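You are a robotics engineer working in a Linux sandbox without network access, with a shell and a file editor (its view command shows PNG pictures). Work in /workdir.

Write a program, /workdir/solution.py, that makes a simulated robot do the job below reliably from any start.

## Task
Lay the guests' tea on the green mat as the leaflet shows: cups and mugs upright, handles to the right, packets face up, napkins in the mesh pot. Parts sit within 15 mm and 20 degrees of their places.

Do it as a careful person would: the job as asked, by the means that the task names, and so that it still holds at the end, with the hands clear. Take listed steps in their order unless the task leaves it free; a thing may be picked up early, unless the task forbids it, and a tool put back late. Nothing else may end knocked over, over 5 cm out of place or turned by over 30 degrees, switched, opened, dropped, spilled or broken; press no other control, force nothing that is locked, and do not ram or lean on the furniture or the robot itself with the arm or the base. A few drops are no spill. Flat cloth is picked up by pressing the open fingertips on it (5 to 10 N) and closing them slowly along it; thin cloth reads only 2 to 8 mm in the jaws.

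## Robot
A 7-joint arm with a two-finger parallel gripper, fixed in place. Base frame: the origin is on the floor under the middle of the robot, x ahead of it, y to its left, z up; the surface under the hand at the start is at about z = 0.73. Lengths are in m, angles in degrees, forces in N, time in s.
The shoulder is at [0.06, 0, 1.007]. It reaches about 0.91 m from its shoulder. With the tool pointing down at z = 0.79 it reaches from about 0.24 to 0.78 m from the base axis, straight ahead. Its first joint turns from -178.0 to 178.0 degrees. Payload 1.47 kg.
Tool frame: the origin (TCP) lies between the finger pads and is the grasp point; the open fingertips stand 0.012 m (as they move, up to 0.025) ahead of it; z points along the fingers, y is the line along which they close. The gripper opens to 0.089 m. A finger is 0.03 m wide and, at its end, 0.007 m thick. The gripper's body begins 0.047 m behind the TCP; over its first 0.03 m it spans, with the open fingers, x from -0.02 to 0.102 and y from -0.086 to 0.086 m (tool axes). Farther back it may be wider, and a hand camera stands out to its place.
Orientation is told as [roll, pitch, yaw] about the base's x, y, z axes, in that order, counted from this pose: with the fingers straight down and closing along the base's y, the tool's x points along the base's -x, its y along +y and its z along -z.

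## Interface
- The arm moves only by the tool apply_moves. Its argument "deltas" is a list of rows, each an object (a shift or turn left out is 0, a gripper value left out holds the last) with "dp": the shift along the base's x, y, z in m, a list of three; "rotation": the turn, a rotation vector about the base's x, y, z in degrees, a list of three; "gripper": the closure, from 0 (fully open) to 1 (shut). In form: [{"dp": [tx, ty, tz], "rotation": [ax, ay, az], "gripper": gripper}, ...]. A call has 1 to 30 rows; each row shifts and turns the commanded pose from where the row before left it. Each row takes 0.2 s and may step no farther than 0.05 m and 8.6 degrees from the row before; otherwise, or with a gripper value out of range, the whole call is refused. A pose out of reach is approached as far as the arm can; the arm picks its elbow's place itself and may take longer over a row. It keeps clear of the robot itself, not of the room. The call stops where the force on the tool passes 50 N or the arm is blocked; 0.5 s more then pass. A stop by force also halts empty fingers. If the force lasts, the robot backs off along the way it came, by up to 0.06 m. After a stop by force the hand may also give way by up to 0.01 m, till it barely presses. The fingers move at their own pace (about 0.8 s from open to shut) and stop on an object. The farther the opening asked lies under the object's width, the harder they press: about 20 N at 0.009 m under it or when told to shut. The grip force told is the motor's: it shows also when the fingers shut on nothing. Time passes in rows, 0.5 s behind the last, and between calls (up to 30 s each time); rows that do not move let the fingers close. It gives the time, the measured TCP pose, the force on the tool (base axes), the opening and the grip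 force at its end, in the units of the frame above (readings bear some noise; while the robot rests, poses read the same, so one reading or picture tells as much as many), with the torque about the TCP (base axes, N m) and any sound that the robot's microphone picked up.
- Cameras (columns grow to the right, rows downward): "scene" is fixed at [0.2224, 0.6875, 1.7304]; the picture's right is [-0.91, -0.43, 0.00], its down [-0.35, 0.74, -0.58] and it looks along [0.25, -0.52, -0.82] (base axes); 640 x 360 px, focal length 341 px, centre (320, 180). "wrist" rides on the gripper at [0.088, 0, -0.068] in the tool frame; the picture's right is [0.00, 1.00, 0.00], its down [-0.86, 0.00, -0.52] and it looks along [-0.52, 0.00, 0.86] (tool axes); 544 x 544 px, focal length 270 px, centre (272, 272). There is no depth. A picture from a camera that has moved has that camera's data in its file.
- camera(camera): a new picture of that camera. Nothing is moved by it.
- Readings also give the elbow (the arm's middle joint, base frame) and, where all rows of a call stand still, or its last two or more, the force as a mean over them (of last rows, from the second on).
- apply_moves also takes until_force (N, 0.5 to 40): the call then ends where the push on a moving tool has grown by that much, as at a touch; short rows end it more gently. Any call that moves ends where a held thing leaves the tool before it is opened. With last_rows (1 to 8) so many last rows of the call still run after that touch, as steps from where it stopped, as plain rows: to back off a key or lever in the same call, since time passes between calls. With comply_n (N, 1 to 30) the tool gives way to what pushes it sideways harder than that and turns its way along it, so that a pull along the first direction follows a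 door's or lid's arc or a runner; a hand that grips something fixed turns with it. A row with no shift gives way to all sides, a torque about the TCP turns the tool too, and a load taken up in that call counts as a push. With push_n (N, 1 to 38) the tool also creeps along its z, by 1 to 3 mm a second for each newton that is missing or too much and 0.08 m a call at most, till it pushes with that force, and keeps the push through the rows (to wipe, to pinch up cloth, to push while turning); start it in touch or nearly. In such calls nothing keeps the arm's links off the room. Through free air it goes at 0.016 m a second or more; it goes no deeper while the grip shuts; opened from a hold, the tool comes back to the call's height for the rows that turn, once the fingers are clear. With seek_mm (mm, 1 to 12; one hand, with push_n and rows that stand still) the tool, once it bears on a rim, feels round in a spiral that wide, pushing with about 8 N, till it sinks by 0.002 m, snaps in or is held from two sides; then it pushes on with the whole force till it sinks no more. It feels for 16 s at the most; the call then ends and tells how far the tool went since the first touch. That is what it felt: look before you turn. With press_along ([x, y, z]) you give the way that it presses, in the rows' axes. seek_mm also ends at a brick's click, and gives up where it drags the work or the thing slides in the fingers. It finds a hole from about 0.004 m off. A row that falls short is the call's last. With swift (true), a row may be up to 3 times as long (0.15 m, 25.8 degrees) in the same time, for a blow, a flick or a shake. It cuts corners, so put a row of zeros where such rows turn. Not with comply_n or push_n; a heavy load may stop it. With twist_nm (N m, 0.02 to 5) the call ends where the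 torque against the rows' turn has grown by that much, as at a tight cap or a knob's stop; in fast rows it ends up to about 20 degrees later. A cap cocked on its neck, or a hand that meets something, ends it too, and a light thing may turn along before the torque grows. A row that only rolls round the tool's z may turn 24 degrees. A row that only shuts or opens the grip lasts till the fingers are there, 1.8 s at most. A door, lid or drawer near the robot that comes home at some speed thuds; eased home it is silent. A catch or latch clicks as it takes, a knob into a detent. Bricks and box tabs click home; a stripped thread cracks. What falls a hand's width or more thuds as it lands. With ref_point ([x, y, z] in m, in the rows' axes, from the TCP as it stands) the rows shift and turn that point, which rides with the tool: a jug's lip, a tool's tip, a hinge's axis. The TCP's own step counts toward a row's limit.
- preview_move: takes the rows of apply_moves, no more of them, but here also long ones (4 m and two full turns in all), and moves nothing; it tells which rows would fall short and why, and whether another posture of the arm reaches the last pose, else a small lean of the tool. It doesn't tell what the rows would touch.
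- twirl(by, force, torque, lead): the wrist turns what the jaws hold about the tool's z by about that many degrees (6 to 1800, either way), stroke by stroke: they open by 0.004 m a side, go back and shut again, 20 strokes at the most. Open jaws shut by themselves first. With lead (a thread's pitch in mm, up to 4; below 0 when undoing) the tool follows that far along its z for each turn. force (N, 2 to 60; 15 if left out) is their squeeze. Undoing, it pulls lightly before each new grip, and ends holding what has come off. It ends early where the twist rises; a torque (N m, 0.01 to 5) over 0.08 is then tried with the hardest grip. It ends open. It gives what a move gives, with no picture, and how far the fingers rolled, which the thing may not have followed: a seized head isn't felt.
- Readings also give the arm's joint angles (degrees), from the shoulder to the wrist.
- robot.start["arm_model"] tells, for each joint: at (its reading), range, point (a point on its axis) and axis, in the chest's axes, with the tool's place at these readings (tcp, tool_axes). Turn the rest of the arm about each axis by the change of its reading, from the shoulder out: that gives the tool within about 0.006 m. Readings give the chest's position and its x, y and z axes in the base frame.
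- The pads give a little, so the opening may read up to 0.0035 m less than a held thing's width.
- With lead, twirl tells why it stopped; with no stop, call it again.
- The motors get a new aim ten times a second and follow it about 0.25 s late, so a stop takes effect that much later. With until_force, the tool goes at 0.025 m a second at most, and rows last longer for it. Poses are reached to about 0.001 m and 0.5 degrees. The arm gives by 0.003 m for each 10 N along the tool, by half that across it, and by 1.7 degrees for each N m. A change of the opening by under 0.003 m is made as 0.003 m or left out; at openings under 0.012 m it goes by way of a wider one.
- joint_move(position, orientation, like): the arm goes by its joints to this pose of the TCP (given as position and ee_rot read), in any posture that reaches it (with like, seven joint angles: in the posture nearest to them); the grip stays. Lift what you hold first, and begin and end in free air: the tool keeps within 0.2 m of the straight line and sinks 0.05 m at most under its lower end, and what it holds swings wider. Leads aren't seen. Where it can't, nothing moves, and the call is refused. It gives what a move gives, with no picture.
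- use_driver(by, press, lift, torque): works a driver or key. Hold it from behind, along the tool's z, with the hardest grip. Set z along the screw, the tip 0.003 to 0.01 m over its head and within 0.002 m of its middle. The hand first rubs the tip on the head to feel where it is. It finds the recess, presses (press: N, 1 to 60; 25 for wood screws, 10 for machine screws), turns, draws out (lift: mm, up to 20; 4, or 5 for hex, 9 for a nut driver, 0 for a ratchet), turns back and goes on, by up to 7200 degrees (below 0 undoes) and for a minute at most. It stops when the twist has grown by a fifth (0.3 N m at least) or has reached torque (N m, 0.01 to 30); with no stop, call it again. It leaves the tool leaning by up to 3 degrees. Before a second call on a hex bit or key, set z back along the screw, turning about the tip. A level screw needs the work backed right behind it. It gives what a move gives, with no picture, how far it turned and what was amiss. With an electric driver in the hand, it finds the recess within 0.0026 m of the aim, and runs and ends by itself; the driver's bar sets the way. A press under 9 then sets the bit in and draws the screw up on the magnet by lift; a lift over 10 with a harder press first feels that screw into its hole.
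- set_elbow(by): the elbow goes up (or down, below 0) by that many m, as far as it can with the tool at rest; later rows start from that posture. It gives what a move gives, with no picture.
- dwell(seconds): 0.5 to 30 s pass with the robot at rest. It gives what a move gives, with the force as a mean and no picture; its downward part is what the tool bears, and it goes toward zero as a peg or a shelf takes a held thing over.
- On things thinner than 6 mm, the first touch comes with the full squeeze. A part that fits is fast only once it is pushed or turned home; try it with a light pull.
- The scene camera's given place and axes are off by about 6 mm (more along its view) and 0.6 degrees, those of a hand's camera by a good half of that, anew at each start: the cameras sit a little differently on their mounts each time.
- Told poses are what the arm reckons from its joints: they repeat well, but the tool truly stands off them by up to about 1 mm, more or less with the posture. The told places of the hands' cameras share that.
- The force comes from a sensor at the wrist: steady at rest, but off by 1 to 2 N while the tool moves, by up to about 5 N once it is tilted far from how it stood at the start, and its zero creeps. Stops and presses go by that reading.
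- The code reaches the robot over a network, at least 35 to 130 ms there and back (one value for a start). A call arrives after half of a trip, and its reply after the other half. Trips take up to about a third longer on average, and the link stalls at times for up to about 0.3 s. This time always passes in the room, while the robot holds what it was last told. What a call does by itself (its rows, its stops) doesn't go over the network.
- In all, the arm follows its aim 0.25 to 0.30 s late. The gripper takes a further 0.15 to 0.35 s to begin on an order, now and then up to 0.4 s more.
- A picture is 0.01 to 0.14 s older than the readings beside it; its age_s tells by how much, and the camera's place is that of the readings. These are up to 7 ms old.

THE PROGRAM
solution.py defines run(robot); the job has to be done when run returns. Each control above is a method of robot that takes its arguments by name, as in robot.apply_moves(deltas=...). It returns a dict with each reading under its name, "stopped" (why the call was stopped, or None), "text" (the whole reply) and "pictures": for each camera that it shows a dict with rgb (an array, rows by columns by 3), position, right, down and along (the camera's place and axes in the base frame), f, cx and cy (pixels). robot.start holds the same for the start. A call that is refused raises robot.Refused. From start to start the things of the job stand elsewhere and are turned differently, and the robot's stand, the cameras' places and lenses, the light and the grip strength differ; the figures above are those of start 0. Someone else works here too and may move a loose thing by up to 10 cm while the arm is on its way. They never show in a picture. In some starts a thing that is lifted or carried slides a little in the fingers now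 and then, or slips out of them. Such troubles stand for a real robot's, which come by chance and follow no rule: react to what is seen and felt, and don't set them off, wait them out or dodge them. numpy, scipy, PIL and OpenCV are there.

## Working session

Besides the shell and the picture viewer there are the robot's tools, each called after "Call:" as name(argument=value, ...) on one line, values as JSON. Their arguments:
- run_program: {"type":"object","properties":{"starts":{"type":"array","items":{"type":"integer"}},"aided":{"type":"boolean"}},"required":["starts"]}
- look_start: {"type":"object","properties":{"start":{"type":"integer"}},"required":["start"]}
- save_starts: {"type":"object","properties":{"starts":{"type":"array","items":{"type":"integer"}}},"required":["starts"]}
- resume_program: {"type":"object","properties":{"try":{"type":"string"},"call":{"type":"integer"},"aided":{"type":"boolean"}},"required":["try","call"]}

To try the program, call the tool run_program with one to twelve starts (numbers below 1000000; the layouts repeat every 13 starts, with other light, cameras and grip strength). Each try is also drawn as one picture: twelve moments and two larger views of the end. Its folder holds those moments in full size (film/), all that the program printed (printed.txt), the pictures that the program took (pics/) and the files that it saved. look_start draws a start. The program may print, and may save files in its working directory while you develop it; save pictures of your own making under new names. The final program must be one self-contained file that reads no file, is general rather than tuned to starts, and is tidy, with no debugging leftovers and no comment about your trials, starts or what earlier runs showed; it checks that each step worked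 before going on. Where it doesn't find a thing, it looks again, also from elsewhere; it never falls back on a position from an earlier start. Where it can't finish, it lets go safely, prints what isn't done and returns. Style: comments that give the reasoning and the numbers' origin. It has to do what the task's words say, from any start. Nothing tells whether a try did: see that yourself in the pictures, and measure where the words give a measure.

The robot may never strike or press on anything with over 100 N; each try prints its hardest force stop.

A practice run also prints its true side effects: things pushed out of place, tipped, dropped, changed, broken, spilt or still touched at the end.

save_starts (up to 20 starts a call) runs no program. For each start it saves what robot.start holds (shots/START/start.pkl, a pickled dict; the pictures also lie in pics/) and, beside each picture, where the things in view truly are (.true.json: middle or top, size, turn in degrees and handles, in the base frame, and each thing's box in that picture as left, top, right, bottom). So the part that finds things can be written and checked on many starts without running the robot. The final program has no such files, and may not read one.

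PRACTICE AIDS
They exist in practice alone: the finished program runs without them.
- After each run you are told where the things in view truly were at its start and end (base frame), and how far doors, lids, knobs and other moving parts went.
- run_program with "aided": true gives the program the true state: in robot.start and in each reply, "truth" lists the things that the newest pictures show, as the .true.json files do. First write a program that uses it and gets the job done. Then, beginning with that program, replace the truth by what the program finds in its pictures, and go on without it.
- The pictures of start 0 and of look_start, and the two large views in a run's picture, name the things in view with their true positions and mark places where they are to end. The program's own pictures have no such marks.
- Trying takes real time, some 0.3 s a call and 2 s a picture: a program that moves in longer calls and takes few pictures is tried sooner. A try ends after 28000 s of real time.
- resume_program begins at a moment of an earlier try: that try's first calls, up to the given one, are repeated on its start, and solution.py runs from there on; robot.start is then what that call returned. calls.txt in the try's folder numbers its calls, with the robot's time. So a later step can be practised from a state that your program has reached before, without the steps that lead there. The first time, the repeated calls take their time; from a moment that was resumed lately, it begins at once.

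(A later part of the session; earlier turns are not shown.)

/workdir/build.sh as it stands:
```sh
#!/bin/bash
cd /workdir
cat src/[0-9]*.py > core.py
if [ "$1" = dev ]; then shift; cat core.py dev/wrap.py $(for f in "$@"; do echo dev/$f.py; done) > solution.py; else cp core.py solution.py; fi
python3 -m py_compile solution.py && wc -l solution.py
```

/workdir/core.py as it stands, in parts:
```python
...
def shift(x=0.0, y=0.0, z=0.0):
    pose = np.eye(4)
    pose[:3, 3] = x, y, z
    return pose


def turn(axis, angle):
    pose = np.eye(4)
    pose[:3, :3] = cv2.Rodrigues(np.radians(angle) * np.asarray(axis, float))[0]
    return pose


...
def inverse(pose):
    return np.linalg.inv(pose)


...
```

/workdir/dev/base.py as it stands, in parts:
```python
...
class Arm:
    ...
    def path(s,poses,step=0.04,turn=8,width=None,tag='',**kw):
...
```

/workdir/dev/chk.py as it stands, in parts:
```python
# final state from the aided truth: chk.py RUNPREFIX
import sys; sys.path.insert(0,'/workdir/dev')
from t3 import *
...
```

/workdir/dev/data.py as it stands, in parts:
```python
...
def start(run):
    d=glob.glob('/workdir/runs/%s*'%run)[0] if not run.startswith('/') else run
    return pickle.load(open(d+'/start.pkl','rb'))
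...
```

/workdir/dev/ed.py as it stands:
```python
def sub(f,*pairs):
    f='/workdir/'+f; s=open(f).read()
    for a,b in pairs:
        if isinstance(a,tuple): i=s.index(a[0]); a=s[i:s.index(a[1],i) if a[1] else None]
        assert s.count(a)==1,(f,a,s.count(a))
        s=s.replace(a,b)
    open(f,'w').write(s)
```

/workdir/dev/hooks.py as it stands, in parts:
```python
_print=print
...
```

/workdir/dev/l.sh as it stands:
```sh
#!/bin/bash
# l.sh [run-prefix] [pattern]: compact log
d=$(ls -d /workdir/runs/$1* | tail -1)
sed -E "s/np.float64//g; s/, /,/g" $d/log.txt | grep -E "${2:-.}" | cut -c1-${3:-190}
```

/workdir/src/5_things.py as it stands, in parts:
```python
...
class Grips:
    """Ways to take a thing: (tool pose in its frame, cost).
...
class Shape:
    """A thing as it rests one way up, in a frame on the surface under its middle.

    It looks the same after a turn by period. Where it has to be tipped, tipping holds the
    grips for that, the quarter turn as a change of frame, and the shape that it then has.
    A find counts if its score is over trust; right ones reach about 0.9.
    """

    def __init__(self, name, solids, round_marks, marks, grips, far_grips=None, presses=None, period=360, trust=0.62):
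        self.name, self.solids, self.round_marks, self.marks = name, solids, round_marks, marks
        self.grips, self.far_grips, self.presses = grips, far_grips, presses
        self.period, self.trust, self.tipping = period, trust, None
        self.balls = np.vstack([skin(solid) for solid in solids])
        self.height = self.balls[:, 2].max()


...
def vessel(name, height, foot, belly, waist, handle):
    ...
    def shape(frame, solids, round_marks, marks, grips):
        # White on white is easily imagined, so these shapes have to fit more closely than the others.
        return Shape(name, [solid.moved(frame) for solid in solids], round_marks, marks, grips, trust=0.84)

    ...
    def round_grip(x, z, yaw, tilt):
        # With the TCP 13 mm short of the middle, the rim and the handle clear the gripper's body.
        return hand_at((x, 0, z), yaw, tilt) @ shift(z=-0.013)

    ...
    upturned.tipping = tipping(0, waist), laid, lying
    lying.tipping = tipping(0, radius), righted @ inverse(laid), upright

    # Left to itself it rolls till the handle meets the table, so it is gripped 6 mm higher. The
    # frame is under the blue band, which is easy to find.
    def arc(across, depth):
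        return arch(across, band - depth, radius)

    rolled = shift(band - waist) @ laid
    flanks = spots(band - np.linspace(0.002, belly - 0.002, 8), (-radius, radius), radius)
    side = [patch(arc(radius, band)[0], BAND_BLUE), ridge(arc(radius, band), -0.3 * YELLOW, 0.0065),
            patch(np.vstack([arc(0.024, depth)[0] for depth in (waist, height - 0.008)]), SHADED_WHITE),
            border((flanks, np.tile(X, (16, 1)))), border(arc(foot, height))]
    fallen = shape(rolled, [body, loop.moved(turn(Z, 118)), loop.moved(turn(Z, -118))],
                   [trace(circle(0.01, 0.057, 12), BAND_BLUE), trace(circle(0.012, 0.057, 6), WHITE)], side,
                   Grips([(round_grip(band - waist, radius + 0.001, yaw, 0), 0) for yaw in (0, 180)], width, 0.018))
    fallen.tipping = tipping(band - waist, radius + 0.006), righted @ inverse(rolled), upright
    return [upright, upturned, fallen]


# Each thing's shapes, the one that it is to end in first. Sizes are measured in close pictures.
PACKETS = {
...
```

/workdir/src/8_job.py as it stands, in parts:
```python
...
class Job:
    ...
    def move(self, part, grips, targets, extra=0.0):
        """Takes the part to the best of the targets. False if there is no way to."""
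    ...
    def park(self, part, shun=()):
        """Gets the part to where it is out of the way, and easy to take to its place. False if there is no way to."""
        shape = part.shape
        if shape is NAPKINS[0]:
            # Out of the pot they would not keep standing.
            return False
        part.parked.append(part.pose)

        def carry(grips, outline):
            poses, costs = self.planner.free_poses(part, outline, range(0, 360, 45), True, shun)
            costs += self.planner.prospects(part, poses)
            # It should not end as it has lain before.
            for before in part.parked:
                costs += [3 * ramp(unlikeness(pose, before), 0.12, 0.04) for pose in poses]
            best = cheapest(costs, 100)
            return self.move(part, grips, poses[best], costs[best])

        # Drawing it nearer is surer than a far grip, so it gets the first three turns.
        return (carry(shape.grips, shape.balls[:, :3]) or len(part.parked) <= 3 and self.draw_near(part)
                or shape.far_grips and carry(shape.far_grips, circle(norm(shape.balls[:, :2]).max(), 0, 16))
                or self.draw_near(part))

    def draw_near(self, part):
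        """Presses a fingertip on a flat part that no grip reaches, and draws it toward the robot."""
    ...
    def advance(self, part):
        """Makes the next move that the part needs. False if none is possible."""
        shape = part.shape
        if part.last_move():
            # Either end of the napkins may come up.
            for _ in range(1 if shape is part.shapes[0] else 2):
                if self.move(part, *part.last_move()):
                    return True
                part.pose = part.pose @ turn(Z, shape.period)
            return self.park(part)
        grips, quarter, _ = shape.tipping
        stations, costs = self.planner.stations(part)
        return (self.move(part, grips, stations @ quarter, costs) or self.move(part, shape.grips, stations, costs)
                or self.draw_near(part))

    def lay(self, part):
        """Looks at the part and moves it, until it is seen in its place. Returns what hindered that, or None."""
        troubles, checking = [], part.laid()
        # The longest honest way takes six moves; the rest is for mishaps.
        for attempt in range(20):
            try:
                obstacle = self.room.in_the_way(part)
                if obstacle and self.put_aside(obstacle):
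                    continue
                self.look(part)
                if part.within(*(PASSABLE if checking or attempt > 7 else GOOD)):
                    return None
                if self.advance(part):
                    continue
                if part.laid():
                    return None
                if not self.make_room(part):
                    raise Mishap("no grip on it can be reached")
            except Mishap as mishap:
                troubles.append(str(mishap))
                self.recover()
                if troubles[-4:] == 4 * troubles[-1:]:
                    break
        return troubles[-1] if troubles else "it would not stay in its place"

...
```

View /workdir/view/s.png

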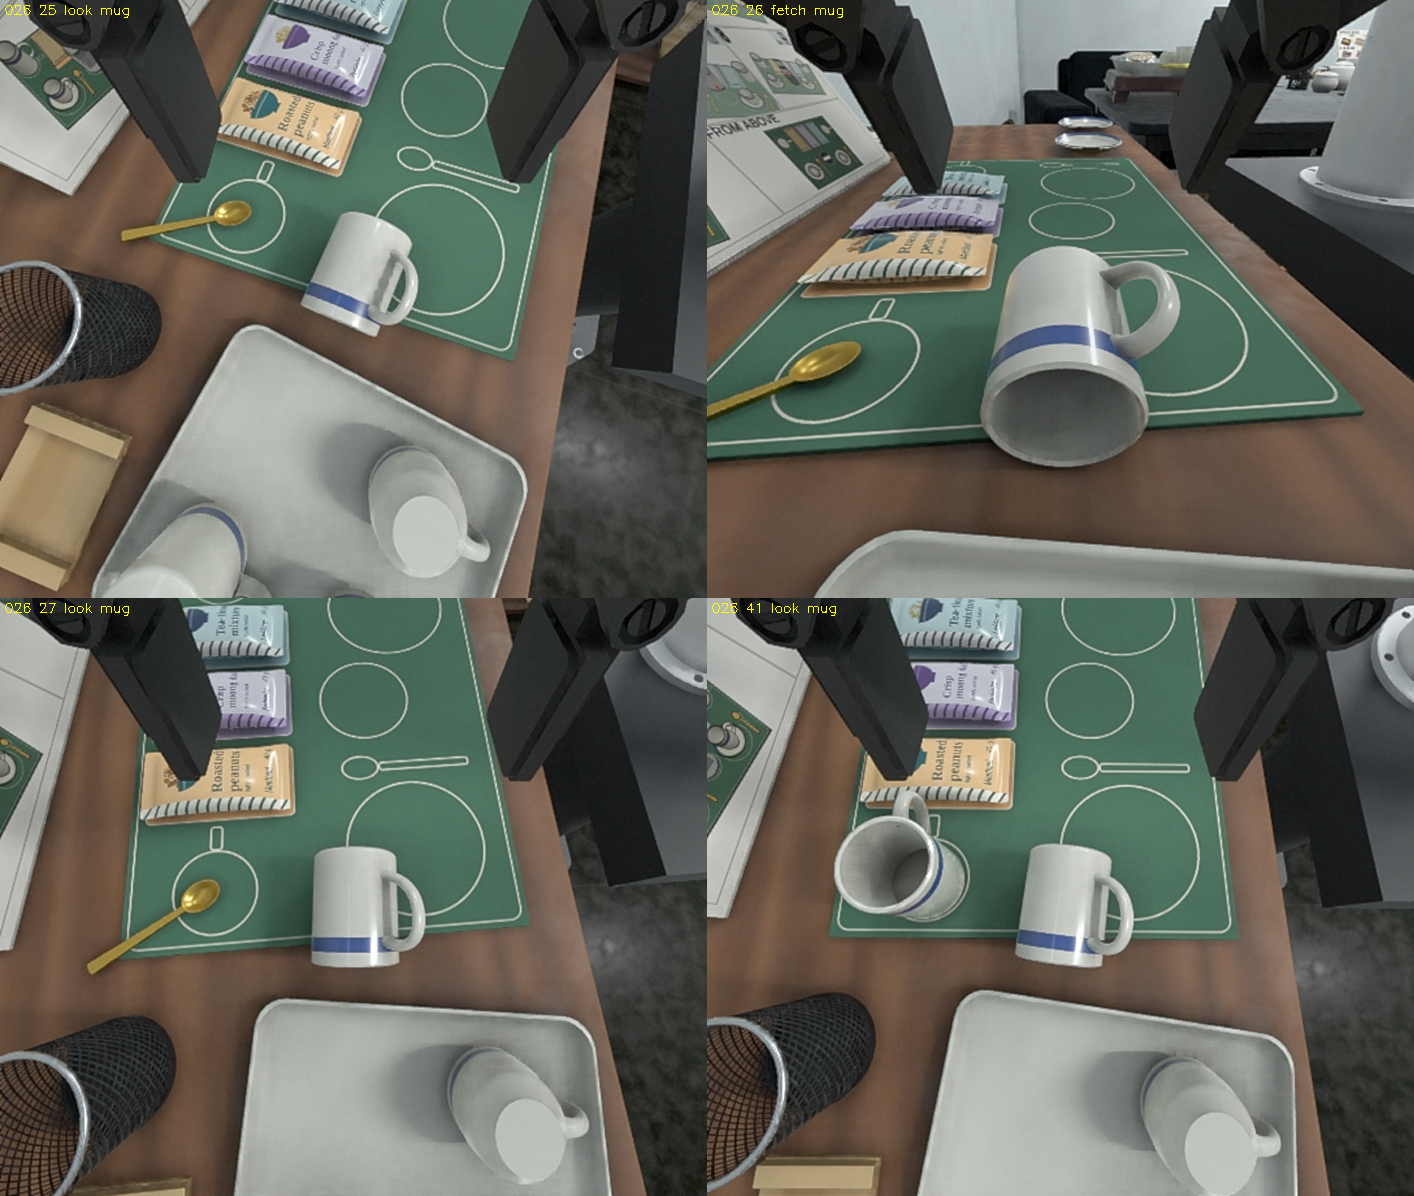

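```bash
cd /workdir && cp -r src /tmp/src_v5 && sed -i 's/far_grips/spare_grips/g' src/*.py && grep -n "spare_grips" src/*.py dev/*.py; grep -n far_grips dev/*.py; cat > /tmp/e.py <<'EOF'
import sys; sys.path.insert(0,'/workdir/dev')
from ed import sub
sub('src/5_things.py',
 ('''                   Grips([(round_grip(band - waist, radius + 0.001, yaw, 0), 0) for yaw in (0, 180)], width, 0.018))
''','''                   level(band - waist, (0, 180), width))
    # An edge under it can keep the handle up in a finger's way; then only its ends are free.
    fallen.spare_grips = level(band - height / 2, (-90, 90), height)
'''),
 ('''    rolled = shift(band - waist) @ laid
''','''    def level(x, yaws, span):
        return Grips([(round_grip(x, radius + 0.001, yaw, 0), 0) for yaw in yaws], span, 0.018)

    rolled = shift(band - waist) @ laid
'''),
 ('''    It looks the same after a turn by period. Where it has to be tipped, tipping holds the
    grips for that, the quarter turn as a change of frame, and the shape that it then has.
    A find counts if its score is over trust; right ones reach about 0.9.
''','''    The spare grips only serve to get it to a better spot, and so do presses, with which it is
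    drawn along. It looks the same after a turn by period. Where it has to be tipped, tipping
    holds the grips for that, the quarter turn as a change of frame, and the shape that it then
    has. A find counts if its score is over trust; right ones reach about 0.9.
'''))
sub('src/8_job.py',
 ('''        return (self.move(part, grips, stations @ quarter, costs) or self.move(part, shape.grips, stations, costs)
                or self.draw_near(part))
''','''        ways = [(grips, stations @ quarter), (shape.grips, stations), (shape.spare_grips, stations)]
        # If the grip for tipping has failed twice where it lies, it is first taken somewhere else.
        for grips, targets in ways if len(part.tried) < 2 else ways[::-1]:
            if grips and self.move(part, grips, targets, costs):
                return True
        return self.draw_near(part)
'''),
 ("# Drawing it nearer is surer than a far grip, so it gets the first three turns.","# Drawing it nearer is surer than a spare grip, so it gets the first three turns."))
EOF
python3 /tmp/e.py && ./build.sh dev hooks && sed -n 160,166p runs/026_start83/calls.txt | cut -c1-200
```

```text
src/5_things.py:37:    def __init__(self, name, solids, round_marks, marks, grips, spare_grips=None, presses=None, period=360, trust=0.62):
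src/5_things.py:39:        self.grips, self.spare_grips, self.presses = grips, spare_grips, presses
src/5_things.py:142:    spare_grips = (askew((0.01, -0.012, -0.034), (-15, 15, -30, 30, -45, 45), (0, -15, 15), 0.0, 0.008, 0.009)
src/5_things.py:152:              Grips(spare_grips, 0.0075, 0.04, feel=True),
src/8_job.py:375:                or shape.spare_grips and carry(shape.spare_grips, circle(norm(shape.balls[:, :2]).max(), 0, 16))
2084 solution.py
160 295.4 s apply_moves
161 296.8 s apply_moves
162 299.3 s apply_moves
163 301.3 s apply_moves
164 301.4 s camera
165 305.9 s apply_moves
166 308.6 s apply_moves
```

Call:
resume_program(try="026_start83", call=163, aided=true)

```text
start 83: the program ran to its end; ended at 304 s after 1 calls; force stops 0; side effects: none; picture: runs/027_start83/film.png
truly, at the start (base frame, m): banded saucer middle [0.328, -0.231, 0.74], turned -111.0 degrees; banded cup middle [0.326, 0.446, 0.762], turned 178.0 degrees; banded mug middle [0.432, 0.43, 0.77], turned 178.0 degrees; brass spoon middle [0.76, 0.398, 0.733], turned -108.0 degrees; banded saucer middle [0.31, -0.386, 0.74], turned -180.0 degrees; banded cup middle [0.313, 0.354, 0.762], turned 169.0 degrees; banded mug middle [0.419, 0.339, 0.77], turned 169.0 degrees; brass spoon middle [0.554, 0.223, 0.737], turned -150.0 degrees; orange snack packet middle [0.485, -0.306, 0.741], turned -86.0 degrees; purple snack packet middle [0.49, -0.407, 0.741], turned -96.0 degrees; blue snack packet middle [0.504, -0.223, 0.741], turned -89.0 degrees; small mesh pot middle [0.573, 0.319, 0.774], turned -178.0 degrees; napkin bundle middle [0.679, -0.321, 0.739], turned -24.0 degrees; green tea mat middle [0.427, 0.035, 0.732], turned -90.0 degrees
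truly, at the end (base frame, m): banded saucer middle [0.328, -0.231, 0.74], turned -111.0 degrees; banded cup middle [0.326, 0.446, 0.762], turned 178.0 degrees; banded mug middle [0.432, 0.43, 0.77], turned 178.0 degrees; brass spoon middle [0.76, 0.398, 0.733], turned -108.0 degrees; banded saucer middle [0.31, -0.386, 0.74], turned -180.0 degrees; banded cup middle [0.313, 0.354, 0.762], turned 169.0 degrees; banded mug middle [0.396, 0.223, 0.772], turned 175.0 degrees; brass spoon middle [0.554, 0.223, 0.737], turned -150.0 degrees; orange snack packet middle [0.509, 0.111, 0.745], turned -90.0 degrees; purple snack packet middle [0.51, 0.035, 0.745], turned -91.0 degrees; blue snack packet middle [0.51, -0.039, 0.745], turned -92.0 degrees; small mesh pot middle [0.573, 0.319, 0.774], turned -178.0 degrees; napkin bundle middle [0.679, -0.321, 0.739], turned -24.0 degrees; green tea mat middle [0.427, 0.035, 0.732], turned -90.0 degrees; cup tray middle [0.377, 0.392, 0.738], turned -98.0 degrees; spoon rest middle [0.561, 0.429, 0.735], turned -90.0 degrees
, in run
    failures = Job(robot).work()
  File "solution.py", line 1977, in work
    self.survey()
    ~~~~~~~~~~~^^
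  File "solution.py", line 2046, in g
    t=_time.process_time(); r=f(s,*a,**k); _T[name]=_T.get(name,0)+_time.process_time()-t
                              ~^^^^^^^^^^
  File "solution.py", line 1584, in survey
    shots = [self.set_up()]
             ~~~~~~~~~~~^^
  File "solution.py", line 1548, in set_up
    _, suggested = find_mat(Shot(self.robot.start["pictures"]["scene"]), height)
                                 ~~~~~~~~~~~~~~~~~~~~~~~~~~~~^^^^^^^^^
KeyError: 'scene'
```

```bash
cd /workdir && ls dev; cat > dev/res.py <<'EOF'

_run2=run
def run(robot):
    if 'scene' not in robot.start.get('pictures',{}):
        robot.start.setdefault('pictures',{})['scene']=robot.camera(camera='scene')['pictures']['scene']
    if 'arm_model' not in robot.start:
        _print('no arm model',list(robot.start))
    _run2(robot)
EOF
./build.sh dev hooks res
```

```text
all.sh
base.py
chk.py
crop.py
data.py
drop.py
e1.py
e2.py
e3.py
e4.py
e5.py
e6.py
e7.py
ed.py
g.py
hooks.py
l.sh
m.py
m2.py
mock.py
show.py
t0.py
t1.py
t10.py
t11.py
t12.py
t13.py
t2.py
t3.py
t4.py
t5.py
t6.py
t7.py
t8.py
t9.py
vis0.py
why.py
wrap.py
2092 solution.py
```

Call:
resume_program(try="026_start83", call=163, aided=true)

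```text
start 83: the program ran to its end; ended at 1869 s after 832 calls; force stops 0; side effects: none; picture: runs/028_start83/film.png
truly, at the start (base frame, m): banded saucer middle [0.328, -0.231, 0.74], turned -111.0 degrees; banded cup middle [0.326, 0.446, 0.762], turned 178.0 degrees; banded mug middle [0.432, 0.43, 0.77], turned 178.0 degrees; brass spoon middle [0.76, 0.398, 0.733], turned -108.0 degrees; banded saucer middle [0.31, -0.386, 0.74], turned -180.0 degrees; banded cup middle [0.313, 0.354, 0.762], turned 169.0 degrees; banded mug middle [0.419, 0.339, 0.77], turned 169.0 degrees; brass spoon middle [0.554, 0.223, 0.737], turned -150.0 degrees; orange snack packet middle [0.485, -0.306, 0.741], turned -86.0 degrees; purple snack packet middle [0.49, -0.407, 0.741], turned -96.0 degrees; blue snack packet middle [0.504, -0.223, 0.741], turned -89.0 degrees; small mesh pot middle [0.573, 0.319, 0.774], turned -178.0 degrees; napkin bundle middle [0.679, -0.321, 0.739], turned -24.0 degrees; green tea mat middle [0.427, 0.035, 0.732], turned -90.0 degrees
truly, at the end (base frame, m): banded saucer middle [0.351, 0.177, 0.744], turned -21.0 degrees; banded cup middle [0.352, 0.165, 0.766], turned -89.0 degrees; banded mug middle [0.511, 0.189, 0.77], turned -88.0 degrees; brass spoon middle [0.346, 0.102, 0.737], turned 0.0 degrees; banded saucer middle [0.352, -0.071, 0.744], turned 150.0 degrees; banded cup middle [0.351, -0.082, 0.766], turned -92.0 degrees; banded mug middle [0.512, -0.128, 0.77], turned -91.0 degrees; brass spoon middle [0.352, -0.143, 0.737], turned 0.0 degrees; orange snack packet middle [0.509, 0.111, 0.745], turned -90.0 degrees; purple snack packet middle [0.51, 0.035, 0.745], turned -91.0 degrees;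 blue snack packet middle [0.51, -0.039, 0.745], turned -92.0 degrees; small mesh pot middle [0.382, 0.035, 0.778], turned -178.0 degrees; napkin bundle middle [0.377, 0.035, 0.796], turned 90.0 degrees; green tea mat middle [0.427, 0.035, 0.732], turned -90.0 degrees; tea setting leaflet middle [0.737, 0.013, 0.863], turned -96.0 degrees; cup tray middle [0.377, 0.392, 0.738], turned -98.0 degrees
truly, parts that move: yellow mailer right inner wall turns from 90 (shut) to 0 (open) degrees: 0 at the start, 0 to 0 on the way, 0 at the end; yellow mailer right front ear turns from 90 (shut) to 0 (open) degrees: -0 at the start, -0 to -0 on the way, -0 at the end; yellow mailer right wall top turns from 90 (shut) to 0 (open) degrees: 0 at the start, 0 to 0 on the way, 0 at the end; yellow mailer right lid wing turns from 90 (shut) to 0 (open) degrees: 0 at the start, 0 to 0 on the way, 0 at the end
mishap fetch mug | the fingers met something
mishap fetch mug | the fingers met something
mishap fetch mug | the fingers met something
mishap fetch mug | the fingers met something
mishap fetch mug | the arm stopped (stopped in row 4: the held thing left the t
mishap fetch mug | the fingers met something
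mishap fetch mug | the fingers met something
mishap fetch mug | the fingers met something
mishap fetch mug | the fingers met something
mishap fetch mug | the fingers met something
mishap fetch mug | the fingers met something
mishap fetch mug | the fingers met something
mishap fetch mug | the fingers met something
mishap fetch cup | the arm stopped (stopped in row 6: the held thing left the t
mishap fetch spoon | the arm stopped (stopped in row 10: the held thing left the 
mishap fetch spoon | the jaws did not close on it
```

```bash
cd /workdir && dev/l.sh 028_start83 'LOOK|FETCH|DELIVER|PRINT|FOUND' 150 | head -90
```

```text
FOUND orange packet ('(0.082 0.076 0.000 0)',0)
FOUND purple packet ('(0.083 0.001 0.000 -0)',0)
FOUND blue packet ('(0.083 -0.076 0.000 -0)',0)
FOUND mug ('(-0.016 0.215 -0.004 82)',2)
FOUND mug ('(0.022 0.395 -0.004 178)',1)
FOUND saucer ('(-0.102 -0.265 -0.004 -0)',0)
FOUND saucer ('(-0.120 -0.421 -0.004 -0)',0)
FOUND cup ('(-0.103 0.315 -0.004 168)',1)
FOUND cup ('(-0.088 0.411 -0.004 179)',1)
FOUND spoon ('(0.129 0.189 0.000 -150)',0)
FOUND spoon ('(0.335 0.359 -0.004 -109)',0)
FOUND pot ('(0.150 0.283 -0.004 -0)',0)
FOUND napkins ('(0.249 -0.358 -0.004 -113)',1)
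LOOK orange packet 0 (0.082 0.075 0.000 2) ERR [-0.9 -0.7] dyaw 3 tilt 0 foot 0.734
LOOK purple packet 0 (0.082 -0.000 0.000 -0) ERR [-1.4  0.5] dyaw 1 tilt 0 foot 0.734
LOOK blue packet 0 (0.082 -0.074 0.000 -1) ERR [-0.8  0.3] dyaw 1 tilt 0 foot 0.734
LOOK mug 2 (-0.016 0.213 -0.004 84) ERR [12.6 25. ] dyaw -91 tilt 91 foot 0.721
FETCH mug [-0.019  0.     0.046] yaw -0 lean 30
PRINT mishap fetch mug | the fingers met something
LOOK mug 2 (-0.016 0.214 0.000 80) ERR [12.7 25.5] dyaw -93 tilt 91 foot 0.721
FETCH mug [-0.019  0.     0.046] yaw -0 lean 30
PRINT mishap fetch mug | the fingers met something
LOOK mug 2 (-0.017 0.213 -0.004 82) ERR [11.7 25.3] dyaw -91 tilt 91 foot 0.721
FETCH mug [-0.026  0.     0.043] yaw -90 lean 0
DELIVER (-0.041 0.163 0.000 60)
LOOK mug 2 (-0.037 0.163 0.000 59) ERR [22.1 17.9] dyaw -90 tilt 91 foot 0.721
FETCH mug [-0.019  0.     0.046] yaw -0 lean 30
PRINT mishap fetch mug | the fingers met something
LOOK mug 2 (-0.037 0.163 0.000 60) ERR [21.9 18. ] dyaw -90 tilt 91 foot 0.721
FETCH mug [-0.019  0.     0.046] yaw -0 lean 30
PRINT mishap fetch mug | the fingers met something
LOOK spoon 0 (0.130 0.188 0.000 -150) ERR [1. 1.] dyaw 1 tilt 0 foot 0.734
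FETCH spoon [ 0.004 -0.     0.025] yaw 180 lean 0
DELIVER (0.103 -0.269 -0.004 -135)
LOOK spoon 0 (0.100 -0.271 -0.004 -136) ERR [-1.5  0.3] dyaw -1 tilt 0 foot 0.730
LOOK mug 1 (0.022 0.395 -0.004 177) ERR [0.1 0.8] dyaw -1 tilt 180 foot 0.734
FETCH mug [-0.    -0.     0.049] yaw 180 lean 0
DELIVER (-0.065 -0.125 0.000 -120)
LOOK mug 1 (-0.064 -0.124 0.000 -119) ERR [1.4 0.1] dyaw -1 tilt 180 foot 0.734
FETCH mug [0.006 0.    0.047] yaw -0 lean 30
DELIVER (-0.065 -0.161 0.029 -90)
PRINT mishap fetch mug | the arm stopped (stopped in row 4: the held thing left the t
LOOK mug 2 (-0.133 -0.170 0.000 -87) ERR [ 11.4 -23.8] dyaw 90 tilt 90 foot 0.708
FETCH mug [-0.019  0.     0.046] yaw -0 lean 30
DELIVER (-0.022 -0.365 0.058 63)
LOOK mug 0 (0.006 -0.365 -0.004 122) ERR [-0.5 -0.1] dyaw -1 tilt 0 foot 0.730
FETCH mug [-0.    -0.     0.049] yaw 180 lean 0
DELIVER (0.085 0.166 0.000 -90)
LOOK mug 0 (0.083 0.166 0.000 -86) ERR [-1.1 -0.2] dyaw 2 tilt 0 foot 0.734
LOOK mug 2 (-0.038 0.163 0.000 57) ERR [21.3 18.1] dyaw -92 tilt 91 foot 0.721
FETCH mug [-0.026  0.     0.043] yaw 0 lean 0
PRINT mishap fetch mug | the fingers met something
LOOK mug 2 (-0.037 0.162 0.000 60) ERR [21.9 17.2] dyaw -90 tilt 91 foot 0.721
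FETCH mug [-0.026 -0.     0.043] yaw 180 lean 0
PRINT mishap fetch mug | the fingers met something
LOOK mug 2 (-0.036 0.162 0.000 57) ERR [23.6 16.5] dyaw -93 tilt 91 foot 0.721
FETCH mug [-0.026  0.     0.043] yaw 0 lean 0
PRINT mishap fetch mug | the fingers met something
LOOK mug 2 (-0.036 0.162 0.000 55) ERR [22.9 16.8] dyaw -94 tilt 91 foot 0.721
FETCH mug [-0.026 -0.     0.043] yaw 180 lean 0
PRINT mishap fetch mug | the fingers met something
LOOK saucer 0 (-0.119 -0.420 -0.004 -0) ERR [0.6 0.3] dyaw 0 tilt 0 foot 0.730
FETCH saucer [0.063 0.    0.03 ] yaw -90 lean 45
DELIVER (-0.075 -0.105 0.000 -30)
LOOK saucer 0 (-0.075 -0.105 0.000 -0) ERR [0.2 1.1] dyaw 0 tilt 0 foot 0.734
LOOK cup 1 (-0.100 0.318 -0.004 168) ERR [0.6 0.1] dyaw -0 tilt 180 foot 0.734
FETCH cup [0.006 0.    0.035] yaw -0 lean 30
DELIVER (-0.014 -0.401 0.025 -150)
DELIVER (-0.018 -0.404 0.027 93)
LOOK cup 0 (0.003 -0.391 -0.004 32) ERR [-0.8 -0.8] dyaw 2 tilt 0 foot 0.730
FETCH cup [0.    0.    0.044] yaw 0 lean 0
DELIVER (-0.075 -0.105 0.005 -90)
LOOK cup 0 (-0.076 -0.106 0.005 -92) ERR [-0.2 -0.4] dyaw 1 tilt 0 foot 0.738
LOOK spoon 0 (0.100 -0.271 -0.004 -136) ERR [-1.2 -0.1] dyaw -0 tilt 0 foot 0.730
FETCH spoon [-0.045  0.     0.028] yaw -0 lean 15
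DELIVER (-0.075 -0.178 0.000 0)
LOOK spoon 0 (-0.076 -0.177 0.000 1) ERR [1.2 0.4] dyaw 1 tilt 0 foot 0.734
LOOK mug 2 (-0.036 0.162 0.000 55) ERR [22.2 17.2] dyaw -93 tilt 91 foot 0.721
FETCH mug [-0.026  0.     0.043] yaw 0 lean 0
PRINT mishap fetch mug | the fingers met something
LOOK mug 2 (-0.037 0.161 0.000 58) ERR [21.1 15.9] dyaw -90 tilt 91 foot 0.721
FETCH mug [-0.026 -0.     0.043] yaw 180 lean 0
PRINT mishap fetch mug | the fingers met something
LOOK mug 2 (-0.036 0.162 0.000 54) ERR [22.1 17. ] dyaw -94 tilt 91 foot 0.721
FETCH mug [-0.026  0.     0.043] yaw 0 lean 0
PRINT mishap fetch mug | the fingers met something
LOOK mug 2 (-0.036 0.162 0.000 60) ERR [21.7 17. ] dyaw -88 tilt 91 foot 0.721
FETCH mug [-0.026 -0.     0.043] yaw 180 lean 0
PRINT mishap fetch mug | the fingers met something
LOOK pot 0 (0.148 0.283 -0.004 -0) ERR [-0.4  0. ] dyaw 0 tilt 0 foot 0.730
```

```bash
cd /workdir && cat > /tmp/e.py <<'EOF'
import sys; sys.path.insert(0,'/workdir/dev')
from ed import sub
sub('src/5_things.py',
 ('''                   level(band - waist, (0, 180), width))
    # An edge under it can keep the handle up in a finger's way; then only its ends are free.
    fallen.spare_grips = level(band - height / 2, (-90, 90), height)
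''','''                   level(band - height / 2, height, ((90, 0), (-90, 0))))
    fallen.spare_grips = level(band - waist, width, ((0, 0), (180, 0)))
'''),
 ('''    def level(x, yaws, span):
        return Grips([(round_grip(x, radius + 0.001, yaw, 0), 0) for yaw in yaws], span, 0.018)
''','''    def level(x, span, options):
        return Grips([(round_grip(x, radius + 0.001, yaw, tilt), 0) for yaw, tilt in options], span, 0.018)
'''),
 ('''righted @ inverse(rolled), upright
''','''righted @ inverse(rolled), upright
    # A handle that stays 35 to 100 degrees from the top is in a finger's way. Its ends are always free.
    fallen.rolling = (level(band - height / 2, height, ((90, -30), (-90, 30))),
                      shift(z=radius) @ turn(X, 60) @ shift(z=-radius))
'''),
 ('''    has. A find counts if its score is over trust; right ones reach about 0.9.
''','''    has; rolling holds the like for a turn about its own axis. A find counts if its score is over
    trust; right ones reach about 0.9.
'''),
 ("self.period, self.trust, self.tipping = period, trust, None","self.period, self.trust, self.tipping, self.rolling = period, trust, None, None"))
sub('src/8_job.py',
 (('''        ways = [(grips, stations @ quarter), (shape.grips''','''        return self.draw_near(part)
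'''),'''        # Where it cannot be tipped as it lies, it is first taken to a station as it is.
        ways = [(grips, quarter), (shape.grips, np.eye(4)), (shape.spare_grips, np.eye(4))]
        if shape.rolling and len(part.tried) > 1:
            ways.insert(0, shape.rolling)
        return (any(grips and self.move(part, grips, stations @ change, costs) for grips, change in ways)
                or self.draw_near(part))
'''))
EOF
python3 /tmp/e.py; cat dev/ed.py; grep -n -A24 "def advance" src/8_job.py; sed -n 268,300p src/5_things.py
```

```text
def sub(f,*pairs):
    f='/workdir/'+f; s=open(f).read()
    for a,b in pairs:
        if isinstance(a,tuple): i=s.index(a[0]); a=s[i:s.index(a[1],i) if a[1] else None]
        assert s.count(a)==1,(f,a,s.count(a))
        s=s.replace(a,b)
    open(f,'w').write(s)
414:    def advance(self, part):
415-        """Makes the next move that the part needs. False if none is possible."""
416-        shape = part.shape
417-        if part.last_move():
418-            # Either end of the napkins may come up.
419-            for _ in range(1 if shape is part.shapes[0] else 2):
420-                if self.move(part, *part.last_move()):
421-                    return True
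422-                part.pose = part.pose @ turn(Z, shape.period)
423-            return self.park(part)
424-        grips, quarter, _ = shape.tipping
425-        stations, costs = self.planner.stations(part)
426-        # Where it cannot be tipped as it lies, it is first taken to a station as it is.
427-        ways = [(grips, quarter), (shape.grips, np.eye(4)), (shape.spare_grips, np.eye(4))]
428-        if shape.rolling and len(part.tried) > 1:
429-            ways.insert(0, shape.rolling)
430-        return (any(grips and self.move(part, grips, stations @ change, costs) for grips, change in ways)
431-                or self.draw_near(part))
432-        return self.draw_near(part)
433-
434-    def lay(self, part):
435-        """Looks at the part and moves it, until it is seen in its place. Returns what hindered that, or None."""
436-        troubles, checking = [], part.laid()
437-        # The longest honest way takes six moves; the rest is for mishaps.
438-        for attempt in range(20):
    laid = shift(z=radius) @ turn(Y, -90) @ shift(z=-waist)
    lying = shape(laid, [body, loop], [], [], None)
    upturned.tipping = tipping(0, waist), laid, lying
    lying.tipping = tipping(0, radius), righted @ inverse(laid), upright

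    # Left to itself it rolls till the handle meets the table, so it is gripped 6 mm higher. The
    # frame is under the blue band, which is easy to find.
    def arc(across, depth):
        return arch(across, band - depth, radius)

    def level(x, span, options):
        return Grips([(round_grip(x, radius + 0.001, yaw, tilt), 0) for yaw, tilt in options], span, 0.018)

    rolled = shift(band - waist) @ laid
    flanks = spots(band - np.linspace(0.002, belly - 0.002, 8), (-radius, radius), radius)
    side = [patch(arc(radius, band)[0], BAND_BLUE), ridge(arc(radius, band), -0.3 * YELLOW, 0.0065),
            patch(np.vstack([arc(0.024, depth)[0] for depth in (waist, height - 0.008)]), SHADED_WHITE),
            border((flanks, np.tile(X, (16, 1)))), border(arc(foot, height))]
    fallen = shape(rolled, [body, loop.moved(turn(Z, 118)), loop.moved(turn(Z, -118))],
                   [trace(circle(0.01, 0.057, 12), BAND_BLUE), trace(circle(0.012, 0.057, 6), WHITE)], side,
                   level(band - height / 2, height, ((90, 0), (-90, 0))))
    fallen.spare_grips = level(band - waist, width, ((0, 0), (180, 0)))
    fallen.tipping = tipping(band - waist, radius + 0.006), righted @ inverse(rolled), upright
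    # A handle that stays 35 to 100 degrees from the top is in a finger's way. Its ends are always free.
    fallen.rolling = (level(band - height / 2, height, ((90, -30), (-90, 30))),
                      shift(z=radius) @ turn(X, 60) @ shift(z=-radius))
    return [upright, upturned, fallen]


# Each thing's shapes, the one that it is to end in first. Sizes are measured in close pictures.
PACKETS = {
    "orange": [packet("orange", ((-0.9, 0.13, 0.21), (0.2, 0.27, 0.40)), ((-1.8, -0.9, -0.16), (-0.7, -0.25, 0.05)))],
    "purple": [packet("purple", ((-0.8, -0.02, -0.16), (0.3, 0.08, -0.06)), ((-1.6, 0.1, -0.8), (-0.4, 0.45, -0.25)))],
```

```bash
cd /workdir && cat > /tmp/e.py <<'EOF'
import sys; sys.path.insert(0,'/workdir/dev')
from ed import sub
sub('src/5_things.py',
 ('''    # Left to itself it rolls till the handle meets the table, so it is gripped 6 mm higher. The
    # frame is under the blue band, which is easy to find.
''','''    # Left to itself it mostly rolls till the handle meets the table, so it is gripped 6 mm higher.
    # The frame is under the blue band, which is easy to find.
'''),
 ("# A handle that stays 35 to 100 degrees from the top is in a finger's way. Its ends are always free.",
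  "# A handle that stays 35 to 100 degrees from the top is in a finger's way, but the two ends are free."))
sub('src/8_job.py',
 ('''                or self.draw_near(part))
        return self.draw_near(part)
''','''                or self.draw_near(part))
'''),
 ('''                if self.advance(part):
                    continue
''','''                if self.advance(part):
                    troubles = []
                    continue
'''))
EOF
python3 /tmp/e.py; ./build.sh dev hooks res
```

```text
2096 solution.py
```

Call:
resume_program(try="026_start83", call=163, aided=true)

```text
start 83: the program ran to its end; ended at 1453 s after 592 calls; force stops 0; side effects: none; picture: runs/029_start83/film.png
truly, at the start (base frame, m): banded saucer middle [0.328, -0.231, 0.74], turned -111.0 degrees; banded cup middle [0.326, 0.446, 0.762], turned 178.0 degrees; banded mug middle [0.432, 0.43, 0.77], turned 178.0 degrees; brass spoon middle [0.76, 0.398, 0.733], turned -108.0 degrees; banded saucer middle [0.31, -0.386, 0.74], turned -180.0 degrees; banded cup middle [0.313, 0.354, 0.762], turned 169.0 degrees; banded mug middle [0.419, 0.339, 0.77], turned 169.0 degrees; brass spoon middle [0.554, 0.223, 0.737], turned -150.0 degrees; orange snack packet middle [0.485, -0.306, 0.741], turned -86.0 degrees; purple snack packet middle [0.49, -0.407, 0.741], turned -96.0 degrees; blue snack packet middle [0.504, -0.223, 0.741], turned -89.0 degrees; small mesh pot middle [0.573, 0.319, 0.774], turned -178.0 degrees; napkin bundle middle [0.679, -0.321, 0.739], turned -24.0 degrees; green tea mat middle [0.427, 0.035, 0.732], turned -90.0 degrees
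truly, at the end (base frame, m): banded saucer middle [0.355, 0.178, 0.744], turned -129.0 degrees; banded cup middle [0.355, 0.166, 0.766], turned -84.0 degrees; banded mug middle [0.51, 0.188, 0.77], turned -91.0 degrees; brass spoon middle [0.348, 0.103, 0.737], turned 1.0 degrees; banded saucer middle [0.352, -0.072, 0.744], turned -179.0 degrees; banded cup middle [0.352, -0.085, 0.766], turned -89.0 degrees; banded mug middle [0.513, -0.129, 0.77], turned -90.0 degrees; brass spoon middle [0.35, -0.143, 0.737], turned 1.0 degrees; orange snack packet middle [0.509, 0.111, 0.745], turned -90.0 degrees; purple snack packet middle [0.51, 0.035, 0.745], turned -91.0 degrees; blue snack packet middle [0.51, -0.039, 0.745], turned -92.0 degrees; small mesh pot middle [0.382, 0.035, 0.778], turned -178.0 degrees; napkin bundle middle [0.38, 0.036, 0.796], turned 90.0 degrees; green tea mat middle [0.427, 0.035, 0.732], turned -90.0 degrees; tea setting leaflet middle [0.737, 0.013, 0.863], turned -96.0 degrees; cup tray middle [0.377, 0.392, 0.738], turned -98.0 degrees
truly, parts that move: yellow mailer right inner wall turns from 90 (shut) to 0 (open) degrees: 0 at the start, 0 to 0 on the way, 0 at the end; yellow mailer right front ear turns from 90 (shut) to 0 (open) degrees: -0 at the start, -0 to -0 on the way, -0 at the end; yellow mailer right wall top turns from 90 (shut) to 0 (open) degrees: 0 at the start, 0 to 0 on the way, 0 at the end; yellow mailer right lid wing turns from 90 (shut) to 0 (open) degrees: 0 at the start, 0 to 0 on the way, 0 at the end
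mishap fetch mug | the fingers met something
mishap fetch mug | the fingers met something
mishap fetch cup | the arm stopped (stopped in row 5: the held thing left the t
```

```bash
cd /workdir && dev/l.sh 029_start83 'LOOK|FETCH|DELIVER|PRINT' 150 | head -40; python3 dev/chk.py 029_
```

```text
LOOK orange packet 0 (0.082 0.076 0.000 0) ERR [-1.1  0.7] dyaw 1 tilt 0 foot 0.734
LOOK purple packet 0 (0.082 0.000 0.000 -0) ERR [-1.4  0.9] dyaw 1 tilt 0 foot 0.734
LOOK blue packet 0 (0.082 -0.074 0.000 -1) ERR [-0.9  0.5] dyaw 1 tilt 0 foot 0.734
LOOK mug 2 (-0.017 0.213 -0.004 80) ERR [12.5 25.1] dyaw -94 tilt 91 foot 0.721
FETCH mug [-0.019  0.     0.046] yaw -0 lean 30
PRINT mishap fetch mug | the fingers met something
LOOK mug 2 (-0.017 0.213 -0.004 83) ERR [12.4 24.9] dyaw -91 tilt 91 foot 0.721
FETCH mug [-0.019  0.     0.046] yaw -0 lean 30
PRINT mishap fetch mug | the fingers met something
LOOK mug 2 (-0.018 0.213 -0.004 81) ERR [11.5 25.4] dyaw -92 tilt 91 foot 0.721
FETCH mug [-0.026  0.006  0.041] yaw 90 lean 30
DELIVER (-0.063 0.176 0.014 60)
LOOK mug 2 (-0.034 0.162 0.000 60) ERR [12.4 24. ] dyaw 92 tilt 90 foot 0.728
FETCH mug [-0.019  0.     0.046] yaw -0 lean 30
DELIVER (-0.055 0.138 0.062 123)
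LOOK mug 0 (-0.042 0.162 0.000 75) ERR [-0.7 -0. ] dyaw 0 tilt 0 foot 0.734
FETCH mug [0.    0.    0.049] yaw 0 lean 0
DELIVER (0.085 -0.152 0.000 -90)
LOOK mug 0 (0.085 -0.152 0.000 -90) ERR [-0.9 -0.3] dyaw 0 tilt 0 foot 0.734
LOOK spoon 0 (0.127 0.186 0.000 -149) ERR [-1.4 -0.6] dyaw 1 tilt 0 foot 0.734
FETCH spoon [ 0.004 -0.     0.025] yaw 180 lean 0
DELIVER (0.127 -0.317 -0.004 -135)
LOOK spoon 0 (0.126 -0.316 -0.004 -135) ERR [-1.3  0.3] dyaw 0 tilt 0 foot 0.730
LOOK mug 1 (0.021 0.395 -0.004 177) ERR [0.1 1. ] dyaw -1 tilt 180 foot 0.734
FETCH mug [-0.    -0.     0.049] yaw 180 lean 0
DELIVER (-0.089 0.139 0.000 120)
LOOK mug 1 (-0.089 0.137 0.000 119) ERR [-0.3 -1. ] dyaw -2 tilt 180 foot 0.734
FETCH mug [0.006 0.    0.047] yaw -0 lean 30
DELIVER (-0.107 0.170 0.029 120)
DELIVER (-0.103 0.164 0.036 3)
LOOK mug 0 (-0.090 0.140 0.000 -70) ERR [-1.2  0.5] dyaw 3 tilt 0 foot 0.734
FETCH mug [-0.    -0.     0.049] yaw 180 lean 0
DELIVER (0.085 0.166 0.000 -90)
LOOK mug 0 (0.083 0.165 0.000 -89) ERR [-1.6 -0. ] dyaw 2 tilt 0 foot 0.734
LOOK saucer 0 (-0.101 -0.265 -0.004 -0) ERR [-0.7  0.3] dyaw 0 tilt 0 foot 0.730
FETCH saucer [ 0.044 -0.044  0.03 ] yaw 45 lean 45
DELIVER (-0.075 0.141 0.000 -30)
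LOOK saucer 0 (-0.075 0.142 0.000 -0) ERR [-0.8  0.5] dyaw 0 tilt 0 foot 0.734
LOOK saucer 0 (-0.119 -0.420 -0.004 -0) ERR [0.  0.5] dyaw 0 tilt 0 foot 0.730
FETCH saucer [-0.016 -0.061  0.03 ] yaw -15 lean 45
029_start83 worst 4.0 mm 6 deg [] fetch 21 mishap 3 draw 0 mat 0 post 0 face 0 cpu 106 notdone 0
```

```bash
cd /workdir && ./build.sh && awk 'length>120 {print FILENAME": "FNR": "length": "$0}' src/*.py; python3 -m pyflakes solution.py 2>&1 | head; grep -n -i -E "trial|start [0-9]|earlier|debug|truth|runs?\b" solution.py | head -20; cat dev/all.sh
```

```text
2007 solution.py
src/5_things.py: 116: 125:                  Grips(across((0, -0.015, 0.015, -0.038, 0.038), (0, -15, 15, -30, 30), 0.003, 0.058), 0.0575, 0.011, 0.005),
src/5_things.py: 375: 123:         return turned < angle and apart(self.pose, self.target()) < distance and apart(self.pose, self.place) < PASSABLE[0]
src/6_room.py: 52: 127:             gaps += [solid.moved(target).distance(apply(other.pose, other.shape.balls[:, :3])).min() for solid in final.solids]
src/6_room.py: 102: 123:         self.uncluttered = self.STEP * (ndimage.distance_transform_edt(~clutter) - ndimage.distance_transform_edt(clutter))
src/7_planning.py: 172: 121:         poses, costs = self.free_poses(part, circle(0.06 if tipped in SPOON else 0.048, 0, 12), range(0, 360, 30), False)
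src/7_planning.py: 283: 127:         side = unit(np.cross(chord, Z) if norm(chord) > 0.03 else (self.line[0, :3, 3] - self.kinematics.shoulder) * (1, 1, 0))
src/7_planning.py: 314: 138:         links = (index[:-1], index[1:]), (index[:, :-1], index[:, 1:]), (index[:-1, :-1], index[1:, 1:]), (index[:-1, 1:], index[1:, :-1])
src/8_job.py: 86: 124:             if first.name == second.name and not second.lost and apart(second.pose, room.mat) < apart(first.pose, room.mat):
src/8_job.py: 172: 126:                 if other is not part and apart(other.pose, part.pose) < 0.2 and self.still_there(other, shot, 0.004) is False:
src/8_job.py: 194: 128:             fits = [calibrate(copy.deepcopy(shots), guess, True) for guess in (room.mat, find_mat(shots[0], room.mat[2, 3])[1])]
python3.13: No module named pyflakes
2001:def run(robot):
#!/bin/bash
cd /workdir; export OMP_NUM_THREADS=1 OPENBLAS_NUM_THREADS=1
J=""; if [ "$1" = -j ]; then J="-j $2"; shift 2; fi
echo ${@:-0 1 2 3 4 5 6 7 8 9 10 11 12} | tr ' ' '\n' | xargs -P2 -I{} sh -c "timeout 400 python3 dev/mock.py $J {} 2>&1 | tail -3" | sed 's/; looking again//g' | cut -c1-330
```

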